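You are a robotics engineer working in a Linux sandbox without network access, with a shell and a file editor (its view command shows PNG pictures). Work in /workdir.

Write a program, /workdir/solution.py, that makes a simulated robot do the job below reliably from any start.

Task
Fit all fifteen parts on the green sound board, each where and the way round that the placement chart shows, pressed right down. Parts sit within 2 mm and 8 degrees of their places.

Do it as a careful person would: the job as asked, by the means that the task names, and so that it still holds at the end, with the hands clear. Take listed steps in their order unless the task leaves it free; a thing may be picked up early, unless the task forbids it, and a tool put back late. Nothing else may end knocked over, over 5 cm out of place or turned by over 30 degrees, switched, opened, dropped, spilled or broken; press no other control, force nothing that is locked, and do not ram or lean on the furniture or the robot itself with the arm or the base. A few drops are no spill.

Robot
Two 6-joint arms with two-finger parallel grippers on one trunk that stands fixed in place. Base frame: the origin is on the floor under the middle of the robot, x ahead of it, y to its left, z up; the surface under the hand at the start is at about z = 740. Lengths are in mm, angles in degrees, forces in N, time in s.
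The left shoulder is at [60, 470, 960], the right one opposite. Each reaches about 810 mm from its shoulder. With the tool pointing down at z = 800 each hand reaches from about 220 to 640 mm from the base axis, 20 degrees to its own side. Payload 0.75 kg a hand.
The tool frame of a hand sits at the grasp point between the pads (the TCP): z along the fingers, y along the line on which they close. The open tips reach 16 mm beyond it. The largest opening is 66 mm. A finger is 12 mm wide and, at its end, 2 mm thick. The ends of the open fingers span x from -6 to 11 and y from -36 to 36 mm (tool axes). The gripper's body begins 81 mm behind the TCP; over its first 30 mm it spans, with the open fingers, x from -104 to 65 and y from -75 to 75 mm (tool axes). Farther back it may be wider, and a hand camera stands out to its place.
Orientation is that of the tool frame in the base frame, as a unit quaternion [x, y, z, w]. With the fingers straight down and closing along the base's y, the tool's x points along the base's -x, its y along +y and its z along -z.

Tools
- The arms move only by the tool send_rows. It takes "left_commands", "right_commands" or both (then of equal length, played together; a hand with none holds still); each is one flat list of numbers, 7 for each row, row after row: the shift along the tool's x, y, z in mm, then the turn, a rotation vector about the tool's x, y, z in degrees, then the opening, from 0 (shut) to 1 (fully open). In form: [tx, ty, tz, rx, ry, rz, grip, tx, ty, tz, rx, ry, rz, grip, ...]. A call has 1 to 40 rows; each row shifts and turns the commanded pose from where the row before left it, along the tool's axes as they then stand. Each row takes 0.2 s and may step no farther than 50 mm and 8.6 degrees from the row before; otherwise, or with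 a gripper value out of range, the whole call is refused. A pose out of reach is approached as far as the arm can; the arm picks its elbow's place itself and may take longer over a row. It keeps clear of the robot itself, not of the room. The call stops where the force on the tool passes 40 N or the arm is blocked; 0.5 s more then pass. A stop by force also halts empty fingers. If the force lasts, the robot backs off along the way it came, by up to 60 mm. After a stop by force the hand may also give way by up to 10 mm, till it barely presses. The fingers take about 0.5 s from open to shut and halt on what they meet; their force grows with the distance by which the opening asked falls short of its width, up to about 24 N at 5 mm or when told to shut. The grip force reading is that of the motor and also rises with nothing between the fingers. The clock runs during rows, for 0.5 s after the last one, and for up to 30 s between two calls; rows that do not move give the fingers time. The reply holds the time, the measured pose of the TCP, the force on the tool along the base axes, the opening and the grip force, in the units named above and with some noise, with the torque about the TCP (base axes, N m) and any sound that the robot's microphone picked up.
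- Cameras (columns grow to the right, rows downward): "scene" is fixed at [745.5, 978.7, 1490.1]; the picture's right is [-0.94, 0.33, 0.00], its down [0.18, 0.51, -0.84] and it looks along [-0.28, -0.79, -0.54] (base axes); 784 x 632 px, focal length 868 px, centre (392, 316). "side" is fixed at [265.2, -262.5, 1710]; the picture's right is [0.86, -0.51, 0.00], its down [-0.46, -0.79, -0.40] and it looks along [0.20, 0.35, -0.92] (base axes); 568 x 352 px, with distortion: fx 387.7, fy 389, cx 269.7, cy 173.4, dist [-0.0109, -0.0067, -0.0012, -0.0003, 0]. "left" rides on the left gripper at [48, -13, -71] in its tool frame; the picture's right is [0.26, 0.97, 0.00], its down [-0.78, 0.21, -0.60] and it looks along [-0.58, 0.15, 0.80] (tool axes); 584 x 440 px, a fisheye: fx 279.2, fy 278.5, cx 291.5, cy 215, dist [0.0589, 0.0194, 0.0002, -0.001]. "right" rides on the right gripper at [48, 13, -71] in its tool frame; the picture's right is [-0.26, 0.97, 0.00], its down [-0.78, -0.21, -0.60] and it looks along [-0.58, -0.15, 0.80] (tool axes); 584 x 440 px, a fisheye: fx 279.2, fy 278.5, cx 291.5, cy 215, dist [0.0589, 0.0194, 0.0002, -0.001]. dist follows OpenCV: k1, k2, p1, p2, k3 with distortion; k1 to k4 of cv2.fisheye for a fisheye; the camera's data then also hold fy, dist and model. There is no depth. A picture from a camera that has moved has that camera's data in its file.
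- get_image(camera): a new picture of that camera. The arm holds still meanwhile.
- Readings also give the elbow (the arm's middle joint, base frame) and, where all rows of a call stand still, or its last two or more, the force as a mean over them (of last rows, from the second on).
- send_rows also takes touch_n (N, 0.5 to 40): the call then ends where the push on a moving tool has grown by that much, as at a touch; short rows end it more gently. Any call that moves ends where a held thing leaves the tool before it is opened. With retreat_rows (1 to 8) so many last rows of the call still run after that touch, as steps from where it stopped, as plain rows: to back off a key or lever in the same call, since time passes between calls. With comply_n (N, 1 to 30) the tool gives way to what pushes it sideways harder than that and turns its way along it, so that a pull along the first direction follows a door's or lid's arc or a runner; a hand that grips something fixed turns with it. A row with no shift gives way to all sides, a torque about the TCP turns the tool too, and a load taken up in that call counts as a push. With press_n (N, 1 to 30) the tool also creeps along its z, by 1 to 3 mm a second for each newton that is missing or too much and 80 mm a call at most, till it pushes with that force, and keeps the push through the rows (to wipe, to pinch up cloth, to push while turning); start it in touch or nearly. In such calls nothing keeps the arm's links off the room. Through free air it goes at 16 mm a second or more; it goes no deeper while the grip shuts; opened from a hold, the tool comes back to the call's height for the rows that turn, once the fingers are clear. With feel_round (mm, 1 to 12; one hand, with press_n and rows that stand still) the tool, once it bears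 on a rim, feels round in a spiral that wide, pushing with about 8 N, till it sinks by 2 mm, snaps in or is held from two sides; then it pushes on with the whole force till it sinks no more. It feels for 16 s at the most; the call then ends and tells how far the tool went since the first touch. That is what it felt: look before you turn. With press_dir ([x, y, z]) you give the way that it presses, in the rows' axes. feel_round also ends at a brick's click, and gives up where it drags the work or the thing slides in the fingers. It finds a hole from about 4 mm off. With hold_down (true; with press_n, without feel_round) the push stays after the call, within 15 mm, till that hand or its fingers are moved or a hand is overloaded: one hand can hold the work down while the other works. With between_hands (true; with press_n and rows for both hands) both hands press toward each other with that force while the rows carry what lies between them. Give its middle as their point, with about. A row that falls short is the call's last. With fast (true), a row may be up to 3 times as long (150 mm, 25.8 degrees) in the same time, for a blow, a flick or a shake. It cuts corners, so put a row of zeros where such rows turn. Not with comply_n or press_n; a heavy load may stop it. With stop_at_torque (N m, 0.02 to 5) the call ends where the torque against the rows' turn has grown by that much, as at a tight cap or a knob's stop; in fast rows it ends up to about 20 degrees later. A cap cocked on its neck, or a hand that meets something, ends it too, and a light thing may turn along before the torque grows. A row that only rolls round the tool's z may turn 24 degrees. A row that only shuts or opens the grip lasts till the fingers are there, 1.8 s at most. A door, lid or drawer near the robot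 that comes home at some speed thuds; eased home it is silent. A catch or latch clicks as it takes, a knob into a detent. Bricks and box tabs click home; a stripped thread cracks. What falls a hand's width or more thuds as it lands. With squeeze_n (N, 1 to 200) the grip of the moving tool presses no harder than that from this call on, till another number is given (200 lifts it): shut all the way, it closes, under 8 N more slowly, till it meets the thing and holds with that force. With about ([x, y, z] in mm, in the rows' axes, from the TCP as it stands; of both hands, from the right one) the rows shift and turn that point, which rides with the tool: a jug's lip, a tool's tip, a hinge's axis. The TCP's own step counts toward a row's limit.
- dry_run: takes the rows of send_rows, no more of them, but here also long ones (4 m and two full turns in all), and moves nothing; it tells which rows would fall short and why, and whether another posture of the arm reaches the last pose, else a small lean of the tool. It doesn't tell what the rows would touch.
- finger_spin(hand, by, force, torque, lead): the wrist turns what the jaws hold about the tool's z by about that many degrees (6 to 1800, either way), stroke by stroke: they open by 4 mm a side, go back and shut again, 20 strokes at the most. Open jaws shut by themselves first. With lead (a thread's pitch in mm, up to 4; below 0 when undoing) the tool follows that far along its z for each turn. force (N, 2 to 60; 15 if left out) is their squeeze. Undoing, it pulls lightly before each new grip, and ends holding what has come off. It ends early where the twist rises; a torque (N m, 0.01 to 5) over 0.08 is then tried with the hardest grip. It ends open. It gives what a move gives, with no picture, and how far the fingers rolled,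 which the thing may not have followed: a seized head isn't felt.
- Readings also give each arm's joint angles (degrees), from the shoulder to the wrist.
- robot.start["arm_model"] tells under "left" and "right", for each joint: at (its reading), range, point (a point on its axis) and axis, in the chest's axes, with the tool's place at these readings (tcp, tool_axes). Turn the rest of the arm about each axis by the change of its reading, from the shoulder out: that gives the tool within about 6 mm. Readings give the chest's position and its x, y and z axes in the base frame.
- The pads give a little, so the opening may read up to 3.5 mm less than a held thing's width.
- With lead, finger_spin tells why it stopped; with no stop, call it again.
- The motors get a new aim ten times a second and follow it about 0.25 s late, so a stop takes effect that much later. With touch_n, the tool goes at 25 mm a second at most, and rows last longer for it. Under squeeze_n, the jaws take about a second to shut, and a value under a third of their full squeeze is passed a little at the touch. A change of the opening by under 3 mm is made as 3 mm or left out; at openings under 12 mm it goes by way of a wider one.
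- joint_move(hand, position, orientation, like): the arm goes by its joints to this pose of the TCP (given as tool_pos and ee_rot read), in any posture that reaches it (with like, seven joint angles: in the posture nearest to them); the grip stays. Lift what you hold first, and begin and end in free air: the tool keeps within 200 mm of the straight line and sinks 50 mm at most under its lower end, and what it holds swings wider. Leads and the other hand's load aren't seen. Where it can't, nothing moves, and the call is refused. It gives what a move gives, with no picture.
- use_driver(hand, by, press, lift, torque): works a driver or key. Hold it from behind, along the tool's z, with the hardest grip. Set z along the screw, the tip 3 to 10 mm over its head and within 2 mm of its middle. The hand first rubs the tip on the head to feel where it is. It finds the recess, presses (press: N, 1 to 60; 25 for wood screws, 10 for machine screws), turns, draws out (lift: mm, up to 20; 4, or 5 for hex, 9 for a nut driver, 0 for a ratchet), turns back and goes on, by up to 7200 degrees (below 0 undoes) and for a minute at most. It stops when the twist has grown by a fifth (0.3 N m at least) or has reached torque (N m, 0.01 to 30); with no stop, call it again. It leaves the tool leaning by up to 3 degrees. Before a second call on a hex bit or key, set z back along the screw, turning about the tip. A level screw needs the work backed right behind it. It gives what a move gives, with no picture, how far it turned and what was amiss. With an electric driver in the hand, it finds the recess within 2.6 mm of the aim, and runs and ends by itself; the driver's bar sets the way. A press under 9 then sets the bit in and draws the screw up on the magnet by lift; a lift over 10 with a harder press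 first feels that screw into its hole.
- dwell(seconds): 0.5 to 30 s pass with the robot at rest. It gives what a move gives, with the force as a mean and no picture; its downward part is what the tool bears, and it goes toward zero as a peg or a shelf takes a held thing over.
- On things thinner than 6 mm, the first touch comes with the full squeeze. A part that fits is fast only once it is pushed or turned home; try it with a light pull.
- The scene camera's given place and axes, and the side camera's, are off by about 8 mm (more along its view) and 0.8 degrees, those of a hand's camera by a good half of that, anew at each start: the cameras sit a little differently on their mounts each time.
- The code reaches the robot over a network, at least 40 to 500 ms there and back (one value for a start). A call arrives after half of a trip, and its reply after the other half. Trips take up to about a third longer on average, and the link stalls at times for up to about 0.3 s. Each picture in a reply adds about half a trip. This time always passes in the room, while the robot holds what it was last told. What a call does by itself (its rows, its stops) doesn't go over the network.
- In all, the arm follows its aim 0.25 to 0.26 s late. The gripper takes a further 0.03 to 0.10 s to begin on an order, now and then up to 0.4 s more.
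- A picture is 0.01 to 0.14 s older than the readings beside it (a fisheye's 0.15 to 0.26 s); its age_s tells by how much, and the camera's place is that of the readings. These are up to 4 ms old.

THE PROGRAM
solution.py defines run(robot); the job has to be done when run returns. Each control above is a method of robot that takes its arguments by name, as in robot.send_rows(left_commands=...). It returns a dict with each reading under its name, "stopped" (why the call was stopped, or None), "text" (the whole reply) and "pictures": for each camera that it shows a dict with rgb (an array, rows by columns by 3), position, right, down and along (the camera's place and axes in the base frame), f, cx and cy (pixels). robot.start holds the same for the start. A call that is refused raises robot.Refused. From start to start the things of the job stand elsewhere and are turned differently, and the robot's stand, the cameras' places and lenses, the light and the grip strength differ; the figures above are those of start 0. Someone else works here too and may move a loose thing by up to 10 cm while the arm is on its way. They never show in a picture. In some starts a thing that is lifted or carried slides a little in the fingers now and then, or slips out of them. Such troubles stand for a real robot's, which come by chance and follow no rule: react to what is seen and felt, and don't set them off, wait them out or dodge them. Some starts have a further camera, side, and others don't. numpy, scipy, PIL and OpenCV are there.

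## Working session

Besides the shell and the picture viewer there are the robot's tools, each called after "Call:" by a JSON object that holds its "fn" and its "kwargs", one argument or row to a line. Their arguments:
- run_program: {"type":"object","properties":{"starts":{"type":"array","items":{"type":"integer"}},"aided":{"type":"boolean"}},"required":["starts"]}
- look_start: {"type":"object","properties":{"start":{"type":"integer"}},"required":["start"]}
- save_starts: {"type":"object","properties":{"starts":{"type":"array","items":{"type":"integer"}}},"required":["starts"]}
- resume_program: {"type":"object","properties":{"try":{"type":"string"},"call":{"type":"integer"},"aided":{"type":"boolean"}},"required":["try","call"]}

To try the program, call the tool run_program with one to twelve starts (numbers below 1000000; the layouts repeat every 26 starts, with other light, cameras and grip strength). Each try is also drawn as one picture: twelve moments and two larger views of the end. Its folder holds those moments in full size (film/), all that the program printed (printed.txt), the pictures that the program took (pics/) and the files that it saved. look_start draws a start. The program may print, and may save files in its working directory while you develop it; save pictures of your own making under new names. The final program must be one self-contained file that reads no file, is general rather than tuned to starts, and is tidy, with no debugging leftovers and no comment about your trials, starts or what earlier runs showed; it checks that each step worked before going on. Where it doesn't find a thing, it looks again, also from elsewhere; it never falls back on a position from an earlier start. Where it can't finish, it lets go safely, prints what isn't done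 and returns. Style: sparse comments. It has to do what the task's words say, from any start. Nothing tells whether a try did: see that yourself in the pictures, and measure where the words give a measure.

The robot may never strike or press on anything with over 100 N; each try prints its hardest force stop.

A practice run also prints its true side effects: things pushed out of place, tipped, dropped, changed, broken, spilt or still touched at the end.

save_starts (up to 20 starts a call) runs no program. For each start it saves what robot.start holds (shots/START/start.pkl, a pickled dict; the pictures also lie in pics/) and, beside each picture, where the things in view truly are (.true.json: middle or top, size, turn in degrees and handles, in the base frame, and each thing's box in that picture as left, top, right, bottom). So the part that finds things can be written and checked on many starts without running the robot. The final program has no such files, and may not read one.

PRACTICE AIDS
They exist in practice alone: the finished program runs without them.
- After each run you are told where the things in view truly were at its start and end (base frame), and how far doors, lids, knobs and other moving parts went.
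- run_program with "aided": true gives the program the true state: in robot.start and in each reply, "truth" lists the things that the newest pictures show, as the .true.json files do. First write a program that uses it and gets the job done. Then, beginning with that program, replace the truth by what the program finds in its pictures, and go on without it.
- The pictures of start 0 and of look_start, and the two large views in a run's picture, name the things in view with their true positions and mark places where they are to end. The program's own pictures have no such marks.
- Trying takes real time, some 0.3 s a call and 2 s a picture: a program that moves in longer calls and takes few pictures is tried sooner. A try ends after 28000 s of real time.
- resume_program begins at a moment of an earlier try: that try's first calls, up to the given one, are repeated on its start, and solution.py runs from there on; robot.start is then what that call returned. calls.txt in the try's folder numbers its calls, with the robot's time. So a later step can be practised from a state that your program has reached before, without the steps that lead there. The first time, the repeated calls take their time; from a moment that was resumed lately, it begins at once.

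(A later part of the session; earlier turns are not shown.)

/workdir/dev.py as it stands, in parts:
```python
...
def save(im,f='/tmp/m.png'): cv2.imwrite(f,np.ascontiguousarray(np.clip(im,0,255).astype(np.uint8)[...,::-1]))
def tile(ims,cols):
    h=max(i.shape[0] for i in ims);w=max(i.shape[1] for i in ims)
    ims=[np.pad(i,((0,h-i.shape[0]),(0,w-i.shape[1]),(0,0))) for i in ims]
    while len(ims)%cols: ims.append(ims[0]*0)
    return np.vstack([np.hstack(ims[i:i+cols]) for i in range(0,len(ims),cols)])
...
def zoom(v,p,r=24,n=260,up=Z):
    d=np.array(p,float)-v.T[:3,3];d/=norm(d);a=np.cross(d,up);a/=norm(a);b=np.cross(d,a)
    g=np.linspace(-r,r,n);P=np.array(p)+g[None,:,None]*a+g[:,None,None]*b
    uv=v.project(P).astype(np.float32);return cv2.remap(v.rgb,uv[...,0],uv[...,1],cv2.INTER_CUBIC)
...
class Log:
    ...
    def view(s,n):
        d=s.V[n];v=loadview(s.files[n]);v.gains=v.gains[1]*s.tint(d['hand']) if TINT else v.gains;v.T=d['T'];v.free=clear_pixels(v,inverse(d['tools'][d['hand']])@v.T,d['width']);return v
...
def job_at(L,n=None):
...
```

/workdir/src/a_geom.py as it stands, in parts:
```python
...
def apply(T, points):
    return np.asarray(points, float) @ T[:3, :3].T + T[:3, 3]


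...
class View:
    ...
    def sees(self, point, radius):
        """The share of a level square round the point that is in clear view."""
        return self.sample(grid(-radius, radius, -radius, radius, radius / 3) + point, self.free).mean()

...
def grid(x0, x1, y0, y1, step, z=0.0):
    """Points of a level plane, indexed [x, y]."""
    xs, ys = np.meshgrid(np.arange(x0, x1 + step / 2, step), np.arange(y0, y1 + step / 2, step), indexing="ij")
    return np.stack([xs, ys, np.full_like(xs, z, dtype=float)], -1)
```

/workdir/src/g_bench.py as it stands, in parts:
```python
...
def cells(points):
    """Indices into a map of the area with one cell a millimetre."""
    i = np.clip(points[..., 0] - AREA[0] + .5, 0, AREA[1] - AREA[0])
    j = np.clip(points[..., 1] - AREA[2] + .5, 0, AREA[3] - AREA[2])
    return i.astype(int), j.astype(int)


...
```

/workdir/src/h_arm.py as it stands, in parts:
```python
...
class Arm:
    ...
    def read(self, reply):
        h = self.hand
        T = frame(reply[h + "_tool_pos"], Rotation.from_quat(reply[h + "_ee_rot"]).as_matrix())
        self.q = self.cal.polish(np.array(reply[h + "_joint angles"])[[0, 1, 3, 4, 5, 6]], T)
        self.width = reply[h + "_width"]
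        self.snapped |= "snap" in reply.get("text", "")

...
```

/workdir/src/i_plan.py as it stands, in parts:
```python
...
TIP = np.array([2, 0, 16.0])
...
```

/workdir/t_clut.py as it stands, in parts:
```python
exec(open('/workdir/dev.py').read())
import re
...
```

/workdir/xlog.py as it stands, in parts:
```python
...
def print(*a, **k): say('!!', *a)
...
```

```bash
cd /workdir && sed -n 1,19p runs/043_start89/log.txt | cut -c1-260; grep -n "survey\|inspect" runs/043_start89/log.txt | cut -c1-170; echo; grep -v "atlas\| lower\| show\| push\|confirm True" runs/043_start91/log.txt | sed 's/(the readings are from after the stop); the commanded pose is now the measured one//; s/the force on the tool passed its limit//' | cut -c1-150 | awk '{k=$0; sub(/^\[[0-9]+ [0-9]+m\]/,"",k); gsub(/[0-9]+/,"",k); if(k==p){c++}else{if(c)print "   (x" c " more)"; c=0; print}; p=k}' | head -100
```

```text
[21 2m] cal right 8 8 [ 526.3 -124.4] [0.2, 0.23, 0.34, 0.05, 0.1, 0.04]
[40 3m] cal left 8 8 [ 526.3 -124.4] [0.24, 0.32, 0.31, 0.07, 0.13, 0.05]
[153 21m] survey {} 3 [[266.0, -225.0]]
[153 27m] VR1 via right cost 8.8 lean 46 open 36 at [103.  92.  -7.] tilt 93 roll -0 yaw -95
[155 27m]  confirm True [ 0.9  0.5  0.  -0.   0.  -0.1] 3.3
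[161 27m]  lower [-0.4 -0.4  0.2]
[163 27m]  picked width 24.2 29.1 off [ 0.3 -1.7 -0.4  0.6 -0.5  0. ]
[173 28m]  lower [-0.4 -0.6 -0.2]
[175 28m] VR1 FIT right cost 0.1 lean 48 open 22 at [-238.  -36.   -7.] tilt 93 roll -0 yaw -30
[177 28m]  confirm True [  2.1   1.1   0.   -0.   -0.  -28.3] 4.0
[193 28m]  lower [2.3 0.  0.9]
[195 28m]  picked width 13.6 14.9 off [-0.6 -1.3  0.8  1.  -0.7 -1.5]
[202 29m]  show [-2.1  0.5 -1.1 -2.3 -7.1 -0.6]
[205 30m]  atlas [ 0.4 -0.3  0.   0.   0.1  0. ]
[213 30m]  lower [-0.   0.1 -0. ]
[245 31m]  push no 0.7 1.0 1.0 1.0 1.0 1.1 1.1 1.1 (1.2)1.1 (-1.2)1.2 (2.4)1.5 (-2.4)1.5 (0)1.5 1.5 1.6 1.7 2.7 2.9 3.5 3.7 4.7 5.0 5.0 (1.2)5.7 5.7 (-1.2)6.0 6.1 (2.4)6.6 6.7 (-2.4)6.5 6.5 F 14 xy [-2.4  1.2] q2 39
[253 31m] inspect [-41. -69.   7.] None None [4.0]
[263 31m]  lower [ 0.1 -0.1  0.3]
[270 32m]  PRESS no -5.6 -5.4 -4.2 -3.1 0.3 5.6 F 3.5 xy [ 2.8 -0.2] q2 45
3:[153 21m] survey {} 3 [[266.0, -225.0]]
17:[253 31m] inspect [-41. -69.   7.] None None [4.0]
21:[293 33m] inspect [ 109. -261.    8.] ('voice module', 'tilt 0 roll 146 yaw -12') (19492, 16701, 'voice module', 3) [1.3, 3.7, 2.9]
22:[299 34m] inspect [-41. -69.  10.] None None [1.3, 3.7, 2.9]
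23:[306 34m] inspect [214. 347.  -8.] None None [1.3, 3.7, 2.9]
24:[317 36m] inspect [-86. -67.  -8.] ('buzzer', 'tilt 75 roll -15 yaw -80') (18242, 1260, 'volume', 5) [-0.1, 2.5, 3.3]
25:[317 36m] survey {'volume': 1} 3 [[214.0, 347.0], [256.0, -387.0], [142.0, -553.0]]
53:[464 45m] inspect [-154.  115.   -6.] ('terminal', 'tilt 90 roll 90 yaw -76') (15463, 1054, 'terminal', 4) [1.8, 1.4, 2.1]
79:[614 51m] inspect [-155.  115.   -6.] ('terminal', 'tilt 90 roll 90 yaw -75') (15496, 1250, 'terminal', 4) [1.6, 1.4, 2.3]
134:[917 65m] inspect [ 109. -261.    8.] ('voice module', 'tilt 0 roll -133 yaw -12') (14359, 10637, 'voice module', 3) [-0.5, 3.1, 2.5]
149:[995 69m] inspect [-114. -333.   -8.] None None [2.7, 1.1, 0.7]
150:[1007 70m] inspect [ 92. 495.  -8.] ('volume', 'tilt 76 roll 167 yaw 82') (15524, 530, 'volume', 5) [2.7, 1.3, 3.3]
151:[1007 70m] survey {} 3 [[-114.0, -333.0], [-114.0, -309.0], [198.0, -153.0]]
225:[1469 91m] survey {} 3 [[-234.0, 219.0], [-260.0, 191.0]]
226:[1487 92m] survey {} 3 [[172.0, -173.0], [-84.0, -69.0], [150.0, -173.0], [148.0, -199.0]]

[20 1m] cal right 8 8 [514.3  -9.7] [0.19, 0.21, 0.13, 0.13, 0.12, 0.04]
[39 3m] cal left 8 8 [514.3  -9.7] [0.31, 0.24, 0.34, 0.05, 0.11, 0.08]
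[157 23m] survey {} 3 []
[157 27m] BZ1 FIT left cost 0.6 lean 45 open 24 at [122. 187.  -4.] tilt 0 roll -17 yaw 180
[168 28m]  picked width 15.5 17.0 off [-0.5  0.5 -2.   0.3  0.3  0.1]
[175 28m] !! the buzzer cannot be fitted as it is held: laying it aside
[184 29m] BZ1 FIT right cost 0.2 lean 52 open 24 at [-142.  -48.   -6.] tilt 90 roll 1 yaw 150
[197 29m]  picked width 15.6 17.0 off [-0.1 -0.2 -0.1 -0.2 -0.1 -0.1]
[206 30m] !! the right arm stopped: stopped in row 1 (right hand): the held thing left the tool; the commanded pose is now the measured one
[231 33m] inspect [ 15. 150.   3.] ('terminal', 'tilt 0 roll -6 yaw 175') (16642, 916, 'terminal', 4) [3.2, 2.5, 2.3]
[238 33m] inspect [-45. -58.   6.] ('buzzer', 'tilt 180 roll 89 yaw 9') (11283, 471, 'buzzer', 3) [3.1, 2.4, 2.2]
[238 33m] survey {} 3 []
[238 33m] BZ1 via left cost 2.6 lean 45 open 24 at [-40. -55.  10.] tilt 180 roll 89 yaw 9
[250 34m]  picked width 15.4 17.0 off [-0.3  0.6 -0.8 -0.4 -0.5  0.1]
[260 34m] BZ1 FIT right cost 0.2 lean 52 open 24 at [-146.  -43.   -6.] tilt 90 roll 74 yaw -90
[272 35m]  picked width 15.6 17.0 off [ 1.   0.1  0.3  0.  -0.1  0.1]
[311 37m] J2 via left cost 3.1 lean 38 open 19 at [ 15. 150.   3.] tilt 0 roll -6 yaw 175
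[322 38m] inspect [ 15. 150.   3.] ('terminal', 'tilt 0 roll -7 yaw 175') (15021, 939, 'terminal', 4) [1.8, 2.9, 2.9]
[322 38m]  confirm False [0. 0. 0. 0. 0. 0.] 0.9
[322 38m] J2 via left cost 3.1 lean 38 open 19 at [ 15. 150.   3.] tilt 0 roll -7 yaw 175
[335 39m]  unplug False [-0.9  0.  22. ] 11.8
[338 39m] !! the terminal is stuck
[363 41m] inspect [  81. -219.    8.] ('voice module', 'tilt 0 roll 143 yaw -1') (16772, 12422, 'voice module', 3) [0.1, 3.2, 2.4]
[363 41m] survey {} 3 [[275.0, 308.0]]
[363 41m] J2 via left cost 2.7 lean 45 open 19 at [ 15. 150.   3.] tilt 0 roll -7 yaw 176
[377 42m]  unplug True [-0.5  1.  19.2] 11.9
[378 42m]  picked width 11.6 12.1 off [-0.9 -0.2 -0.3 -0.3  0.  -0.1]
[383 42m] !! something is in the way of the terminal: laying it aside
[388 42m] !! something is in the way of the terminal
[426 45m] inspect [-140.   35.   -7.] ('small cap', 'tilt 90 roll -82 yaw 76') (17481, 2858, 'small cap', 3) [5.4, 4.4, 4.5]
[433 46m] inspect [ 13. 148.  10.] None None [5.4, 4.4, 4.5]
[439 46m] inspect [43. 98.  6.] None None [5.4, 4.4, 4.5]
[445 47m] inspect [ -9. 100.   6.] None None [5.4, 4.4, 4.5]
[452 47m] inspect [-39. 100.   6.] None None [5.4, 4.4, 4.5]
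[458 48m] inspect [-85.  88.  -8.] None None [5.4, 4.4, 4.5]
[465 48m] inspect [83. 82. -8.] None None [5.4, 4.4, 4.5]
[465 48m] survey {'terminal': 1} 3 [[43.0, 98.0], [-9.0, 100.0], [63.0, 96.0], [-85.0, 88.0], [23.0, 104.0], [83.0, 82.0], [-255.0, 220.0], [-241.0, 2
[465 48m] J2 via left cost 6.6 lean 0 open 23 at [  8. 352.  -8.] tilt 90 roll 180 yaw -113
[476 49m]  picked width 14.8 15.9 off [-1.1 -0.2 -1.4 -0.2 -0.5 -0.4]
[497 49m] J2 via right cost 4.6 lean 38 open 23 at [-222.  -18.   -8.] tilt 90 roll 180 yaw 150
[510 50m]  picked width 14.8 15.9 off [-1.2  0.7 -1.5  0.6 -0.4 -0.3]
[529 50m] J2 via left cost 2.4 lean 38 open 19 at [-224.  -16.   -2.] tilt 180 roll -90 yaw -30
[543 51m]  picked width 10.9 12.1 off [-0.2 -0.7 -0.3 -0.2  0.1  0.6]
[559 51m] J2 FIT right cost 0.2 lean 52 open 19 at [-145.  -34.   -6.] tilt 90 roll 90 yaw -75
[569 52m]  picked width 10.9 12.1 off [ 0.3  0.2  0.1 -0.4  0.5  0. ]
[597 53m] C1 FIT left cost 0.2 lean 38 open 26 at [-53.  90.  11.] tilt 0 roll 146 yaw -96
[609 54m] !! the left arm stopped: stopped in row 5 (left hand):  at 40 N 
   (x8 more)
[618 54m] !! the left arm stopped: stopped in row 8 (left hand): the held thing left the tool; the commanded pose is now the measured one
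[643 56m] inspect [  81. -219.    8.] ('voice module', 'tilt 0 roll 135 yaw -1') (16179, 12339, 'voice module', 3) [0.1, 3.0, 2.4]
[650 58m] inspect [-41. 104.   6.] ('large cap', 'tilt 0 roll 170 yaw -109') (7044, 2408, 'large cap', 3) [2.4, 0.1, 0.8]
[657 58m] inspect [ 51. -52.   6.] None None [2.4, 0.1, 0.8]
[657 58m] survey {'terminal': 1} 3 [[51.0, -52.0]]
[657 58m] C1 FIT left cost 0.9 lean 38 open 24 at [-53.  89.  11.] tilt 0 roll 146 yaw -106
[667 59m] !! the fingers did not get down round the large cap
[693 61m] inspect [  81. -219.    8.] ('voice module', 'tilt 0 roll 100 yaw -1') (17278, 12151, 'voice module', 3) [-0.3, 3.2, 2.8]
[700 61m] inspect [47. 96.  6.] None None [-0.3, 3.2, 2.8]
[700 62m] survey {'large cap': 1, 'terminal': 1} 3 [[47.0, 96.0]]
[700 62m] C1 FIT left cost 0.8 lean 56 open 25 at [-53.  89.  11.] tilt 0 roll 170 yaw -109
[713 62m] !! the left arm stopped: stopped in row 6 (left hand):  at 40 N 
   (x8 more)
[746 64m] inspect [-35. 304.  -8.] ('large cap', 'tilt 90 roll 90 yaw 169') (49204, 6481, 'large cap', 3) [5.1, 5.6, 5.5]
[752 65m] inspect [55. 90.  6.] None None [5.1, 5.6, 5.5]
[758 65m] inspect [-89. 172.  -8.] None None [5.1, 5.6, 5.5]
[758 65m] survey {'terminal': 1} 3 [[55.0, 90.0], [-89.0, 172.0], [67.0, -420.0], [-89.0, 128.0], [-257.0, -24.0], [15.0, 90.0], [-239.0, -34.0]]
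[758 65m] C1 FIT left cost 1.5 lean 45 open 25 at [-53.  88.  11.] tilt 0 roll 170 yaw -109
[769 66m] !! the left arm stopped: stopped in row 7 (left hand):  at 40 N 
   (x8 more)
[803 68m] inspect [  81. -219.    8.] ('voice module', 'tilt 0 roll 138 yaw -1') (16243, 12057, 'voice module', 3) [-0.1, 3.2, 2.3]
[803 68m] survey {'terminal': 1} 3 [[51.0, 88.0]]
[803 68m] C1 FIT left cost 1.6 lean 51 open 25 at [-53.  88.  11.] tilt 0 roll 170 yaw -103
[814 69m] !! the fingers did not get down round the large cap
[840 71m] inspect [  81. -219.    8.] ('voice module', 'tilt 0 roll -137 yaw -1') (17599, 13306, 'voice module', 3) [0.3, 3.2, 2.3]
[847 71m] inspect [65. 92.  6.] None None [0.3, 3.2, 2.3]
[853 72m] inspect [-3. 94.  6.] None None [0.3, 3.2, 2.3]
[859 72m] inspect [-89.  90.  -8.] None None [0.3, 3.2, 2.3]
[859 72m] survey {'terminal': 1} 3 [[65.0, 92.0], [45.0, 90.0], [-3.0, 94.0], [-89.0, 90.0], [-25.0, 94.0], [25.0, 90.0]]
[859 73m] C1 via left cost 3.4 lean 51 open 24 at [-54.  88.  11.] tilt 0 roll 170 yaw -108
[868 74m] inspect [-54.  88.  11.] ('large cap', 'tilt 0 roll 122 yaw -108') (15370, 5839, 'large cap', 3) [1.9, 1.4, 2.5]
[868 74m]  confirm False [0. 0. 0. 0. 0. 0.] 0.6
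[868 74m] C1 via left cost 4.3 lean 51 open 23 at [-53.  89.  11.] tilt 0 roll 122 yaw -108
[876 75m] !! the fingers did not get down round the large cap
[902 77m] inspect [  81. -219.    8.] ('voice module', 'tilt 0 roll 92 yaw -1') (17282, 12911, 'voice module', 3) [-0.5, 3.1, 3.0]
[902 77m] survey {'terminal': 1} 3 [[19.0, 126.0]]
[902 77m] C1 via left cost 2.3 lean 51 open 27 at [-53.  88.  11.] tilt 0 roll 122 yaw -107
[911 78m] inspect [-53.  88.  11.] ('large cap', 'tilt 0 roll 125 yaw -108') (15795, 8376, 'large cap', 3) [1.8, 1.6, 1.9]
[911 78m]  confirm False [0. 0. 0. 0. 0. 0.] 0.7
[911 78m] C1 via left cost 2.1 lean 38 open 27 at [-53.  89.  11.] tilt 0 roll 125 yaw -108
[924 79m] !! the fingers did not get down round the large cap
[950 81m] inspect [  81. -219.    8.] ('voice module', 'tilt 0 roll 137 yaw -1') (19657, 15969, 'voice module', 3) [0.4, 3.4, 3.2]
[957 81m] inspect [57. 94.  6.] None None [0.4, 3.4, 3.2]
[957 81m] survey {'terminal': 1} 3 [[57.0, 94.0], [37.0, 94.0]]
[957 82m] C1 FIT left cost 2.1 lean 30 open 26 at [-53.  89.  11.] tilt 0 roll 125 yaw -104
[967 82m] !! the fingers did not get down round the large cap
[993 84m] inspect [  81. -219.    8.] ('voice module', 'tilt 0 roll 159 yaw -1') (15941, 13388, 'voice module', 3) [-0.0, 3.0, 2.5]
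[1000 84m] inspect [ 17. 128.   4.] ('volume', 'tilt 169 roll 19 yaw 176') (9251, 1620, 'volume', 3) [2.4, 1.9, -0.7]
[1000 85m] survey {'terminal': 1} 3 []
[1000 85m] C1 via left cost 2.3 lean 38 open 26 at [-54.  88.  11.] tilt 0 roll 125 yaw -114
[1010 85m] !! the left arm stopped: stopped in row 6 (left hand):  at 40 N 
   (x1 more)
```

```bash
cd /workdir && export OMP_NUM_THREADS=1 && grep -l "is stuck\|unplug False" runs/04[03]*/log.txt runs/03[3-8]*/log.txt | xargs grep -h "is stuck" | sort | uniq -c | cut -c1-80; python - <<'E'
exec(open('/workdir/dev.py').read())
L=Log('043_start89');b=L.board[:3,3];ims=[]
for lo,hi,p,r in ((197,206,None,30),(246,254,b+[-55,-68,5],50),(294,300,b+[-60,-68,5],50),(307,318,b+[-86,-67,-4],28),(996,1008,b+[92,495,-8],45),(1470,1488,b+[-86,-67,-4],28)):
    for n in [n for n in L.V if lo<=n<=hi][-(3 if p is None else 8):]:
        v=L.view(n)
        q=apply(L.V[n]['tools']['right'],TIP) if p is None else p
        if v.sees(q,5)<.5: continue
        im=np.ascontiguousarray(zoom(v,q,r,170));cv2.putText(im,str(n),(2,12),0,.45,(255,255,0),1);ims.append(im)
save(tile(ims[:28],7))
E
```

```text
      1 [1198 97m] !! the large cap is stuck
      1 [338 39m] !! the terminal is stuck
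```

View /tmp/m.png

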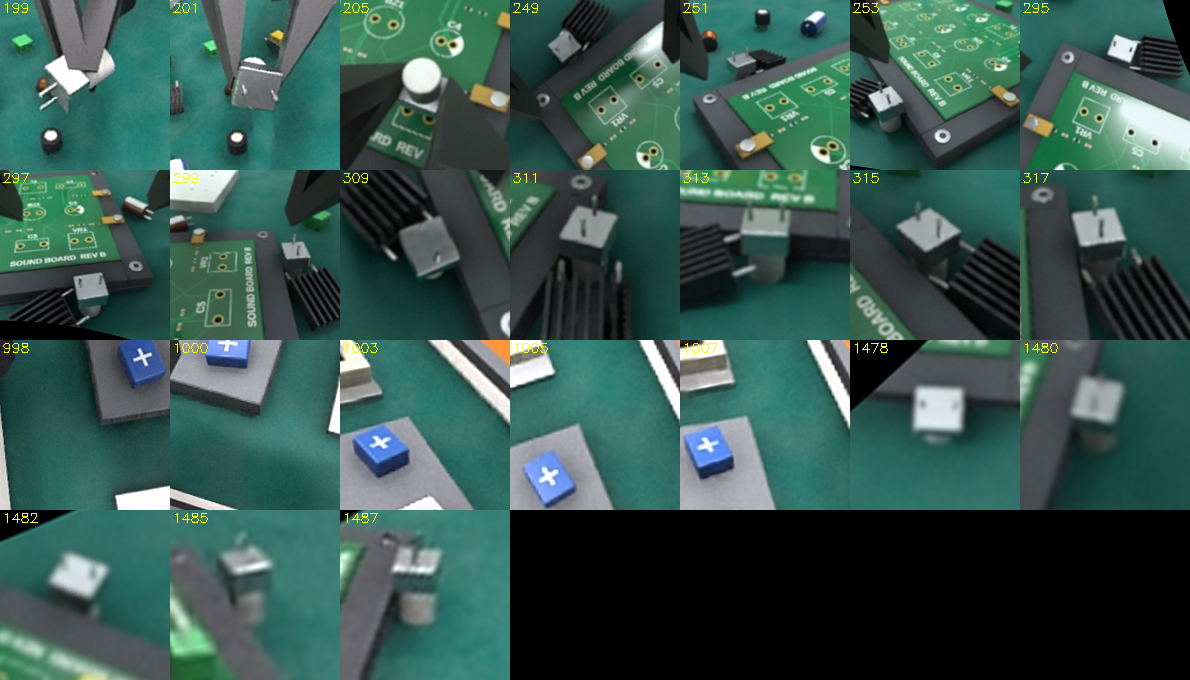

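```bash
cd /workdir && export OMP_NUM_THREADS=1 && for f in runs/043_start*/log.txt runs/038_start*/log.txt; do grep -A4 "push no" $f | grep "push no\|PRESS\|caught\| show\|SNAP" | awk -v f=${f:5:12} '{ if($0~/push no/){n=split($0,a," F "); m=split(a[1],b," "); printf "\n%s %s no depth %s F %s |", f, $1, b[m], substr(a[2],1,4)} else printf " %s", substr($0,index($0,"]")+1,48)}'; done | cut -c1-170; python - <<'E'
exec(open('/workdir/dev.py').read())
L=Log('043_start89');j=job_at(L,1020)
for p in j.loose: print(p.kind,p.centre,j.clutter[cells(p.centre)],j.clutter[cells(grid(-12,12,-12,12,2)+p.centre)].max(),end='; ')
E
```

```text
043_start100 [801 no depth 6.2 F 14 x |   PRESS SNAP -4.0 -3.9 -2.2 -1.0 -0.9 -0.4 -0.1 
043_start102 [225 no depth 6.2 F 14 x |   PRESS SNAP -5.8 -3.3 -3.1 -1.0 -0.2 F 5.5 xy [
043_start102 [1089 no depth (-2.4)-0.9 F 8.5  |   push SNAP -1.0 -1.0 -1.0 -1.0 -1.0 -1.0 -1.0 (
043_start88/ [872 no depth 1.3 F 14 x |   push SNAP 0.1 1.4 2.2 2.2 2.2 2.3 2.4 4.4 7.9 
043_start88/ [1478 no depth (-2.4)-0.8 F 8.5  |   push SNAP -0.5 -0.4 -0.3 -0.2 1.4 2.0 2.1 2.6 
043_start89/ [245 no depth 6.5 F 14 x |   PRESS no -5.6 -5.4 -4.2 -3.1 0.3 5.6 F 3.5 xy 
043_start93/ [416 no depth 1.2 F 14 x |   push SNAP 0.0 0.0 0.1 0.1 0.1 0.2 0.1 0.2 (1.2
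043_start93/ [1119 no depth (-2.4)-0.9 F 8.5  |   push SNAP -0.4 -0.3 -0.2 0.2 0.2 0.4 0.4 0.5 (
043_start96/ [320 no depth (-2.4)-0.4 F 8.5  |   push SNAP -1.1 -1.0 -0.5 0.8 0.9 2.0 2.1 2.9 2
043_start96/ [453 no depth 0.4 F 14 x |   push SNAP -0.5 -0.4 -0.3 -0.4 -0.3 0.4 0.6 1.7
043_start96/ [858 no depth 5.7 F 14 x |   PRESS SNAP -6.0 -3.2 -1.2 -0.9 -0.6 0.9 F 6.5 
043_start96/ [950 no depth -0.3 F 8.5  |
043_start96/ [993 no depth -0.1 F 14 x |
043_start96/ [1036 no depth 1.4 F 14 x |   show [-0.3 -0.1 -0.3 -1.6 -1.8  1.1]   push SNAP -1.4 -1.1 1.3 1.3 1.8 2.1 5.3 6.1 F 
043_start99/ [291 no depth (-2.4)-1.1 F 8.5  |   push SNAP -2.3 -2.3 -2.2 -0.6 -0.6 -0.5 -0.0 0
038_start26/ [389 no depth 9.7 F 14 x |
038_start26/ [1371 no depth (-2.4)-2.4 F 8.5  |   show [-0.2  0.3  0.2  0.7  0.3  0.6]
038_start26/ [1399 no depth (-2.4)-3.7 F 8.5  |
038_start26/ [1448 no depth 0.8 F 14 x |   show [ 0.1  0.1 -0.3  1.1  0.3  1. ]
038_start26/ [1504 no depth 0.2 F 14 x |
038_start26/ [1572 no depth (-2.4)-4.5 F 8.5  |
038_start26/ [1594 no depth (-2.4)-3.5 F 8.5  |
038_start26/ [1633 no depth -0.3 F 14 x |   show [-0.5  0.2  0.6  1.5 -0.7  0.8]
038_start26/ [1663 no depth (-2.4)-3.2 F 8.5  |
038_start26/ [1715 no depth 0.5 F 14 x |   show [ 0.1  0.1 -0.3  0.9  0.1  0.6]
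038_start26/ [1746 no depth (-2.4)-3.4 F 8.5  |
038_start26/ [1768 no depth (-2.4)-3.1 F 8.5  |
038_start26/ [1790 no depth (-2.4)-0.1 F 8.5  |   show [-0.3  0.2  0.2  0.8 -0.5  0.3]
038_start26/ [1824 no depth (-2.4)-2.4 F 8.5  |
038_start26/ [1866 no depth 0.4 F 14 x |
038_start26/ [1890 no depth (-2.4)-2.9 F 8.5  |
038_start26/ [1946 no depth (-2.4)-0.5 F 8.5  |
038_start26/ [1973 no depth (-2.4)-0.4 F 8.5  |   show [-0.   0.   0.4  1.8  0.5  0.9]
038_start26/ [2001 no depth (-2.4)-0.0 F 8.5  |
038_start26/ [2030 no depth (-2.4)-0.1 F 8.5  |   show [ 0.  -0.  -0.1  1.6 -0.2  0.5]
038_start26/ [2058 no depth (-2.4)-0.2 F 8.5  |
038_start26/ [2089 no depth (-2.4)-0.0 F 8.5  |   show [ 0.1  0.   0.2  1.3 -0.   0.5]
038_start26/ [2117 no depth (-2.4)-0.1 F 8.5  |
038_start26/ [2140 no depth (-2.4)-0.1 F 8.5  |
038_start26/ [2161 no depth (-2.4)-0.2 F 8.5  |
038_start26/ [2215 no depth (-2.4)-0.5 F 8.5  |
038_start26/ [2237 no depth (-2.4)-0.2 F 8.5  |
038_start26/ [2262 no depth (-2.4)-0.3 F 8.5  |   show [-0.1 -0.   0.3  1.5  0.   0.6]
038_start26/ [2295 no depth (-2.4)0.2 F 8.5  |
038_start26/ [2319 no depth (-2.4)0.1 F 8.5  |
038_start26/ [2343 no depth (-2.4)0.0 F 8.5  |   show [-0.3  0.2  0.3  0.9 -0.1  0.4]
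038_start26/ [2390 no depth 0.4 F 14 x |
038_start26/ [2428 no depth 0.8 F 14 x |
038_start26/ [2467 no depth 0.6 F 14 x |   show [ 0.   0.1 -0.3  1.6 -0.   1. ]
038_start26/ [2497 no depth (-2.4)0.2 F 8.5  |
038_start26/ [2519 no depth (-2.4)0.2 F 8.5  |
038_start26/ [2555 no depth 0.4 F 14 x |
038_start26/ [2631 no depth 2.2 F 14 x |
038_start26/ [2669 no depth 1.5 F 14 x |
038_start26/ [2707 no depth 1.9 F 14 x |   show [ -2.5   0.   -0.1   1.1 -14.5   0.8]
038_start26/ [2753 no depth 4.5 F 14 x |   show [ -2.4   0.2  -1.   -0.4 -23.2  -0.5]
038_start26/ [2800 no depth 3.2 F 14 x |
038_start26/ [2836 no depth 3.9 F 14 x |   show [ 0.3 -0.1 -1.3  0.1 -3.6 -0.7]
038_start40/ [430 no depth (-4)-0.4 F 8.5  |   push SNAP -1.1 -1.1 -0.8 -0.9 -0.9 -0.8 -0.6 (
038_start40/ [598 no depth 5.8 F 14 x |
038_start40/ [788 no depth (-2.4)-2.0 F 8.5  |
038_start40/ [814 no depth (-2.4)-1.7 F 8.5  |   push SNAP -1.0 -0.0 -0.0 0.9 1.0 1.6 1.7 1.9 2
038_start40/ [1026 no depth (-4)-0.4 F 8.5  |
038_start40/ [1072 no depth 4.9 F 14 x |
038_start40/ [1645 no depth (-2.4)-1.0 F 8.5  |
038_start40/ [1687 no depth 3.5 F 14 x |
038_start40/ [1883 no depth 3.7 F 14 x |   show [-0.9  0.6  1.6 -0.1  1.7 -2.3]   push SNAP -1.0 -0.4 -0.4 -0.5 -0.6 -0.6 -0.6 -
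038_start41/ [308 no depth 4.2 F 14 x |   show [-0.  -0.2 -0.3  1.3 -2.4  1. ]
038_start41/ [390 no depth 0.1 F 14 x |   push SNAP -1.8 -1.9 -2.0 -2.0 -0.7 -0.5 1.7 5.
038_start41/ [458 no depth (-4)-0.2 F 8.5  |   push SNAP -0.4 -0.4 -0.2 -0.1 -0.2 -0.2 -0.1 (
038_start41/ [536 no depth (-4)-0.8 F 8.5  |   push SNAP -0.8 -0.8 -0.6 -0.5 -0.7 -0.7 -0.6 (
038_start50/ [271 no depth 6.6 F 14 x |
038_start50/ [1306 no depth 9.1 F 14 x |
film cap [ 630.15 -214.19  744.25] 740.0 740.0; small cap [ 524.37 -236.55  746.52] 740.0 740.0; relay [504.66 208.55 747.7 ] 740.0 740.0; jack [490.32   6.47 745.4 ] 740.0 740.0; small cap [436.37 -45.85 746.51] 740.0 740.0; buzzer [ 358.26 -110.69  749.68] 740.0 740.0; buzzer [ 440.82 -175.06  751.14] 740.0 740.0; volume [600.32 366.37 749.6 ] 787.5 813.0; 
```

```bash
cd /workdir && wc -l src/*.py && cat src/k_job.py
```

```text
   228 src/a_geom.py
   146 src/b_board.py
    56 src/c_calib.py
    17 src/d_colours.py
   117 src/e_shapes.py
   185 src/f_sight.py
   285 src/g_bench.py
   190 src/h_arm.py
   233 src/i_plan.py
   226 src/j_look.py
   379 src/k_job.py
  2062 total


# ---------------------------------------------------------------- the job

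# Tall parts and the far row first, so that the hands reach over low ones.
ORDER = ["C1", "T1", "U1", "C2", "U2", "L1", "K1", "C3", "BZ1", "C4", "J2", "J1", "J3", "C5", "VR1"]
AIMS = 1.3 * np.array([0 * X, X, -X, 0 * X, Y, -Y, 0 * X, X + Y, -X - Y, 0 * X, X - Y, Y - X])
FINE_TWISTS, WIDE_TWISTS = (1.2, -1.2, 2.4, -2.4), (2, 4, -2, -4, -6, -8, -10, 6, 8, 10)


class Job(Bench):
    def __init__(self, robot):
        super().__init__(robot)
        self.order, self.moves, self.fresh = list(ORDER), collections.Counter(), None
        self.failed, self.pulls, self.urgency, self.staged = collections.defaultdict(list), [], {}, None

    def seat_of(self, name):
        kind, x, y = SLOTS[name]
        return Thing(kind, PARTS[kind], self.board @ frame([x, y, 0]))

    def plan(self, name, part, besides=()):
        seat, others = self.seat_of(name), [other for other in self.loose if other is not part]
        stuck = sum(norm(place - part.centre) < 15 for place in self.pulls) > (9 if part.kind in ROUND else 2)
        if stuck or Space(relief(others)).over(seat.hull, 1).min() < -PIN - 1:
            return None
        return Route(self.arms, self.space(part, besides), part, seat.T, self.failed[name]).first_step()

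    def regret(self, part):
        """How much harder the part is to fit once all the others are there."""
        name = next(name for name in ORDER[::-1] if SLOTS[name][0] == part.kind)
        now, later = (self.plan(name, part, [self.seat_of(other) for other in others if other != name])
                      for others in ([], SLOTS))
        return 7 if not now else min(later.cost - now.cost, 6) if later else 6

    def rank(self):
        """Put first the parts that the others would shut in, and what shuts parts in now."""
        regrets = {part: self.regret(part) for part in self.loose}
        shut_in = [part.centre for part, regret in regrets.items() if regret == 7]
        self.urgency = {part: 9 if any(norm(place - part.centre) < 70 for place in shut_in) else max(int(regret / .8), 0)
                        for part, regret in regrets.items()}
        self.order.sort(key=lambda name: -max([0] + [u for part, u in self.urgency.items() if part.kind == SLOTS[name][0]]))

    def choose(self):
        for name in self.order:
            if name not in self.seated and self.moves[name] < 18:
                steps = [(self.plan(name, part), part) for part in self.loose if part.kind == SLOTS[name][0]]
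                steps = [(step, part) for step, part in steps if step]
                if steps:
                    return name, *min(steps, key=lambda s: s[0].cost - 2 * self.urgency.get(s[1], 0))
        return None

    def shot(self, arm, viewer):
        """A picture by the viewer's camera, and the things round it, in the frame of the arm's tool."""
        view, back = viewer.look(), inverse(arm.pose)
        view = view.at(back @ view.T)
        view.slack, view.drift = (.02, view.drift) if viewer is arm else (.3, 1.5 * back[:3, :3])
        return view, [Thing("hand", gripper(arm.width + 1), np.eye(4))] + [t.at(back @ t.T) for t in self.things()]

    def confirm(self, part, step):
        """Look at the part from over its grasp; whether it lies as thought."""
        arm, fresh, self.fresh = step.arm, self.fresh, None
        view = self.look_from(arm, arm.cal.joints(shifted(part.T @ step.grasp, HOVER * Z)))
        view.slack = .1
        found, quality = relocated(part, view, self.things(part))
        near = norm(found.centre - part.centre) < (2.5 if part.kind in ROUND else 5)
        if near and quality > 1.2 and (part.lead > SURE or part.kind in ROUND) or part is fresh:
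            part.T = found.T if near else part.T
            return True
        self.loose.remove(part)
        self.unknown.append(Thing("unknown", LUMP, frame(part.centre)))
        self.fresh = self.inspect(found.centre if quality > 1.2 else part.centre, [part.kind])
        self.unknown.pop()
        if not self.fresh:
            raise Setback(f"the {part.kind} is no longer where it was")
        if self.fresh.lead < part.lead and norm((self.fresh.centre - part.centre)[:2]) < 3 and not same_pose(self.fresh, part):
            self.fresh.T, self.fresh.lead = part.T, part.lead
        return False

    def pick(self, part, step):
        """Take the part and lift it."""
        arm, goal = step.arm, part.T @ step.grasp
        arm.opening = step.opening
        arm.straight(shifted(goal, 12 * Z))
        if arm.lower(TIP, apply(goal, TIP)) > 2.5:
            raise Setback(f"the fingers did not get down round the {part.kind}")
        arm.grip(0)
        origin = arm.origin = arm.pose
        held, width = squeezed(part.at(inverse(origin) @ part.T), arm.width)
        if not -5 < arm.width - width < 6 or arm.width < 3:
            arm.grip(step.opening)
            raise Setback(f"the fingers missed the {part.kind}")
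        arm.held = held
        if part.T[2, 2] > .9 and part.T[2, 3] > TABLE + 10 and not self.unplug(arm, part, origin):
            arm.straight(origin)
            self.let_go(arm, step.opening)
            raise Setback(f"the {part.kind} is stuck")
        self.loose.remove(part)
        arm.straight(shifted(origin, HOVER * Z))

    def unplug(self, arm, part, origin):
        """Pull gently and patiently at a part that stands in a pad or in the board; whether it came out."""
        self.pulls.append(part.centre)
        arm.straight(shifted(origin, 22 * Z))
        for _ in range(20):
            if (arm.pose - origin)[2, 3] > 9:
                break
            arm.wait(20)
        view, lift = arm.look(), arm.pose @ inverse(origin)
        under = min(self.fixtures, key=lambda thing: norm(thing.centre - part.centre))
        patch = Patch(view, under.centre + grid(-140, 140, -140, 140, 2), [])
        stays, follows = rate([patch], [under, under.at(lift @ under.T)])
        return (arm.pose - origin)[2, 3] > 9 and (under.kind != "pad" or follows < stays + .04 * abs(stays))

    def let_go(self, arm, opening):
        arm.held = None
        arm.grip(opening)
        arm.straight(shifted(arm.pose, HOVER * Z))

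    def stage(self, eye, point):
        """A shift of both that leaves bare mat behind the point as seen from the eye; not the same twice running."""
        behind = eye + (point - eye) * (TABLE - eye[2]) / (point - eye)[2] + grid(-36, 36, -52, 52, 4)
        taken, last = self.space().heights > TABLE + 1, self.staged
        self.staged = min(grid(-20, 60, -80, 80, 20).reshape(-1, 3), key=lambda shift: taken[cells(behind + shift)].mean()
                          + norm(shift) / 4000 + .03 * (shift == last).all())
        return self.staged

    def show(self, arm):
        """Measure how the part sits in the fingers with the other hand's camera."""
        other, s = self.other(arm), SIDE[arm.hand]
        pose = frame([350, -40 * s, 900], leaning(90 * s, 70, True))
        facing_it = frame([337, 31 * s, 914], leaning(-80 * s, 60, True))
        shift = self.stage(apply(facing_it, other.cal.mount[:3, 3]), apply(pose, TIP))
        q = arm.cal.joints(shifted(pose, shift))
        rolls = np.array([-100, 0, 100]) + np.clip(arm.q[5], -60, 60)
        rolls = rolls[np.argsort(abs(rolls - arm.q[5]))[:2]]
        self.travel(arm, np.r_[q[:5], rolls[1]])
        shots = [self.shot(arm, arm)]
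        if arm.width < 3:
            raise Setback(f"the {arm.held.kind} slipped out")
        other.opening = WIDEST
        self.travel(other, other.cal.joints(shifted(facing_it, shift)), False)
        shots.append(self.shot(arm, other))
        arm.follow([np.r_[q[:5], rolls[0]]], rest=4)
        shots.append(self.shot(arm, other))
        self.travel(other, other.REST, False)
        arm.held = fit_held(squeezed(arm.held, arm.width)[0], shots)

    def set_down(self, arm, goal, opening):
        """Rest the held part at this pose."""
        held, tool = arm.held, goal @ inverse(arm.held.T)
        tool[2, 3] += max(-self.space().room(tool[None], opening, 1)[0] - .8, 0)
        self.travel(arm, arm.cal.joints(shifted(tool, HOVER * Z)))
        arm.straight(shifted(tool, 12 * Z))
        if arm.lower(held.centre, apply(tool, held.centre)) > 7:
            raise Setback(f"something is in the way of the {held.kind}")
        self.loose.append(held.at(shifted(goal, (apply(arm.pose, held.centre) - held.at(goal).centre) * [1, 1, 0])))
        self.let_go(arm, opening)

    def lay_aside(self, arm, name):
        """Rest the held part on the mat, if possible so that it can be taken better."""
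        self.rise(arm)
        held = arm.held
        part = held.at(frame(R=lying(held.kind, round(heading(held.T[1, :3])) + 90)))
        route = Route(self.arms, self.space(), part, self.seat_of(name).T)
        step = route.spots and route.from_hand(arm, (arm.origin @ held.T)[:3, :3])
        if not step or np.isinf(step.cost):
            raise Setback(f"there is no place to rest the {held.kind}")
        self.set_down(arm, step.goal, step.release)

    def approach(self, arm, seat):
        """Bring the pins close over their holes; the way round that is used and the opening to let go."""
        seats = np.array([seat.T] + [seat.T @ frame(R=rz(180))] * (seat.kind in EITHER_WAY))
        tools, widths = seats @ inverse(arm.held.T), np.full(len(seats), np.ptp(arm.held.hull[:, 1]))
        costs, openings = self.space().costs([arm], frame(2 * Z) @ tools, widths, True, 1.2)
        k = costs[0].argmin()
        if np.isinf(costs[0, k]):
            raise Setback(f"the {seat.kind} cannot be fitted as it is held")
        self.travel(arm, arm.cal.joints(shifted(tools[k], HOVER * Z)))
        arm.straight(shifted(tools[k], (PIN + 9) * Z), rest=4)
        return seat.at(seats[k]), openings[k]

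    def insert(self, arm, name):
        """Push the held part into its holes till it snaps in."""
        depth = 0
        for number, aim in enumerate(AIMS):
            if number % 3 == 0 or depth > 2.5:
                self.show(arm)
            seat, opening = self.approach(arm, self.seat_of(name))
            view = arm.look()
            truly = self.board @ self.atlas.correct(view.at(inverse(self.board) @ view.T)).T
            place = apply(view.T @ inverse(truly), seat.T[:3, 3]) - .7 * arm.pose[:3, 2] * [1, 1, 0]
            depth = self.try_holes(arm, place + aim)
            if arm.snapped or 4.5 < depth < PIN + 1 or depth > 2.5 and arm.caught():
                self.let_go(arm, opening)
                if arm.snapped or self.press_home(seat):
                    self.seated[name] = seat
                return
            arm.straight(shifted(arm.pose, 36 * Z))
        self.moves[name] += 5
        raise Setback(f"the pins of {name} did not find their holes")

    def try_holes(self, arm, place):
        """Set the pins on the place and push, twisting to and fro where they stick; how deep they got."""
        pins, arm.snapped = apply(arm.held.T, -PIN * Z), False
        if arm.lower(pins, place + Z) > 3:
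            return 0
        push = Push(arm, pins, place)
        push.sink(1.5)
        entered = min(push.depth + .5, .3)
        push.sink(8.5)
        for number, twist in enumerate(WIDE_TWISTS if arm.held.kind in ROUND else FINE_TWISTS):
            if push.depth > 3 or number == 4 and push.depth < entered:
                break
            push.force = 8.5
            if push.bear(twist):
                push.sink(10.5)
        middle = push.twist if push.depth > 3 else 0
        for twist in (0, *FINE_TWISTS):
            if entered < push.depth < PIN + 2:
                push.bear(middle + twist)
                push.sink(14)
        push.ease()
        return push.depth

    def press_home(self, seat):
        """Press with the shut fingers on a part that stands in its holes but has not snapped; whether it did now."""
        found = self.inspect(seat.centre, [seat.kind])
        if found and (found.T[2, 2] < .94 or norm((found.T - seat.T)[:2, 3]) > 4):
            return False
        part = found or seat.moved([0, 0, 3, 0, 0, 0])
        self.loose += [part] * (not found)
        crown = seat.hull[seat.hull[:, 2] > seat.hull[:, 2].max() - 1]
        top = (crown.min(0) + crown.max(0)) / 2
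        edges = TIP - 5.5 * np.sign(STANCES[:, 2, :1].round(3)) * X
        poses = np.array([frame(top + 2 * Z - R @ edge, R) for R, edge in zip(STANCES, edges)])
        costs = self.space(part).costs(self.arms, poses, np.zeros(len(poses)), True)[0] + 2 * poses[:, 2, 2]
        a, k = np.unravel_index(costs.argmin(), costs.shape)
        if np.isinf(costs[a, k]):
            raise Setback(f"the {seat.kind} cannot be pressed")
        arm = self.arms[a]
        arm.opening, arm.snapped = 0, False
        self.travel(arm, arm.cal.joints(shifted(poses[k], HOVER * Z)))
        arm.straight(shifted(poses[k], 16 * Z), rest=4)
        arm.lower(edges[k], top + 6 * Z)
        push = Push(arm, edges[k], top)
        push.sink(24, 3)
        push.ease()
        arm.straight(shifted(arm.pose, HOVER * Z))
        if not arm.snapped:
            raise Setback(f"the {seat.kind} did not snap in")
        self.loose.remove(part)
        return True

    def bare(self, seat, views):
        """Whether the views show the seat's holes empty."""
        back = inverse(self.board)
        holes = apply(back @ seat.T, pin_places(seat.kind))
        return sum(len(match_marks(view.at(back @ view.T), holes, [hole_pattern(.15)] * 2, .15, .8, .7)[0])
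                   for view in nearest(views, seat.centre, 12)[:3]) >= 3

    def stands(self, seat, views):
        """Whether the views show the part right down and, where they can tell, the right way round."""
        patches = [facing(view, seat, self.things(seat)) for view in views]
        if seat.kind != "terminal" and np.subtract(*rate(patches, [seat.turned(rz(180)), seat])) > 1.3 * SURE:
            return False
        patches = [facing(view, seat, self.things(seat), 8) for view in nearest(views, seat.centre, 12)[:3]]
        part = climb(lambda x: seat.moved([0, 0, abs(x[0]), 0, 0, 0]), patches, [3], 3)
        rise = align(patches, lambda x: part.moved([0, 0, x[0], 0, 0, 0]), [2], [.4])[0]
        return part.T[2, 3] + rise - BOARD_TOP < 2.7

    def check_board(self):
        """Look the board over and strike off the parts that are gone, turned or proud; whether all was well."""
        views, middle = [], self.board[:3, 3]
        for _ in range(4):
            view = self.look_at(middle, 170, lambda sights: novelty(sights, views, middle) if views
                                else -5 * abs(sights[:, 2] + .7))
            views.append(view.at(self.board @ self.atlas.correct(view.at(inverse(self.board) @ view.T)).T))
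            views[-1].slack = .2
        gone = [name for name, seat in self.seated.items() if self.bare(seat, views)]
        amiss = gone + [name for name, seat in self.seated.items() if name not in gone and not self.stands(seat, views)]
        for name in amiss:
            seat = self.seated.pop(name)
            part = self.inspect(seat.centre, [seat.kind])
            if part and same_pose(part, seat) and norm(gap(part.T, seat.T)[:3] * [1, 1, 3]) < 4:
                self.loose.remove(part)
            elif part or name in gone:
                continue
            self.seated[name] = seat
        return all(name in self.seated for name in amiss)

    def carry_out(self, name, step, part):
        arm = step.arm
        self.moves[name] += 1
        if not self.confirm(part, step):
            return
        self.failed[name].append(part.T @ step.grasp)
        self.pick(part, step)
        try:
            if step.last:
                self.insert(arm, name)
            else:
                self.set_down(arm, step.goal, step.release)
            self.failed[name].clear()
        except Setback as setback:
            if not arm.held or arm.width < 3:
                raise
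            print(f"{setback}: laying it aside")
            self.lay_aside(arm, name)

    def rise(self, arm):
        lack = 35 - self.space().over(body_points(arm, arm.q), 3).min()
        if lack > 0:
            arm.straight(shifted(arm.pose, min(lack, HOVER) * Z))

    def put_back(self, arm):
        """Rest the held part where it came from or, failing that, on any free spot."""
        spots = self.space().open_spots([370, 0, TABLE])
        for tool in [arm.origin] + [frame(spot, leaning(heading(spot - shoulder(arm.hand)), 20, True)) for spot in spots]:
            part = arm.held.at(tool @ arm.held.T)
            try:
                self.rise(arm)
                return self.set_down(arm, shifted(part.T, -self.space().over(part.hull, 1).min() * Z), arm.width + 7)
            except Setback as setback:
                print(setback)
                if not arm.held:
                    return

    def recover(self):
        """Empty the hands and take them off the things."""
        for arm in self.arms:
            if arm.held and arm.width >= 3:
                self.put_back(arm)
            arm.held = None
            try:
                self.rise(arm)
            except Setback as setback:
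                print(setback)

    def work(self):
        self.find_board()
        while self.missing() and self.surveys < 2:
            self.survey()
        self.rank()
        stale, idle, checks = False, 0, 0
        for _ in range(150):
            try:
                if stale:
                    self.survey()
                choice, stale = self.choose(), False
                if choice:
                    self.carry_out(*choice)
                    idle = 0
                elif len(self.seated) < len(SLOTS) and idle < 2:
                    stale, idle = True, idle + 1
                elif checks == 3 or self.check_board():
                    return
                else:
                    idle, checks = 0, checks + 1
            except Setback as setback:
                print(setback)
                self.recover()
                stale = True


def run(robot):
    job = Job(robot)
    try:
        job.work()
    except (Setback, robot.Refused) as trouble:
        print(trouble)
    job.recover()
    for arm in job.arms:
        try:
            arm.opening = WIDEST
            job.travel(arm, arm.REST, False)
        except Setback as setback:
            print(setback)
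    left = [f"{name} ({kind})" for name, (kind, _, _) in SLOTS.items() if name not in job.seated]
    print("Not fitted: " + ", ".join(left) if left else "All fifteen parts are fitted.")
```

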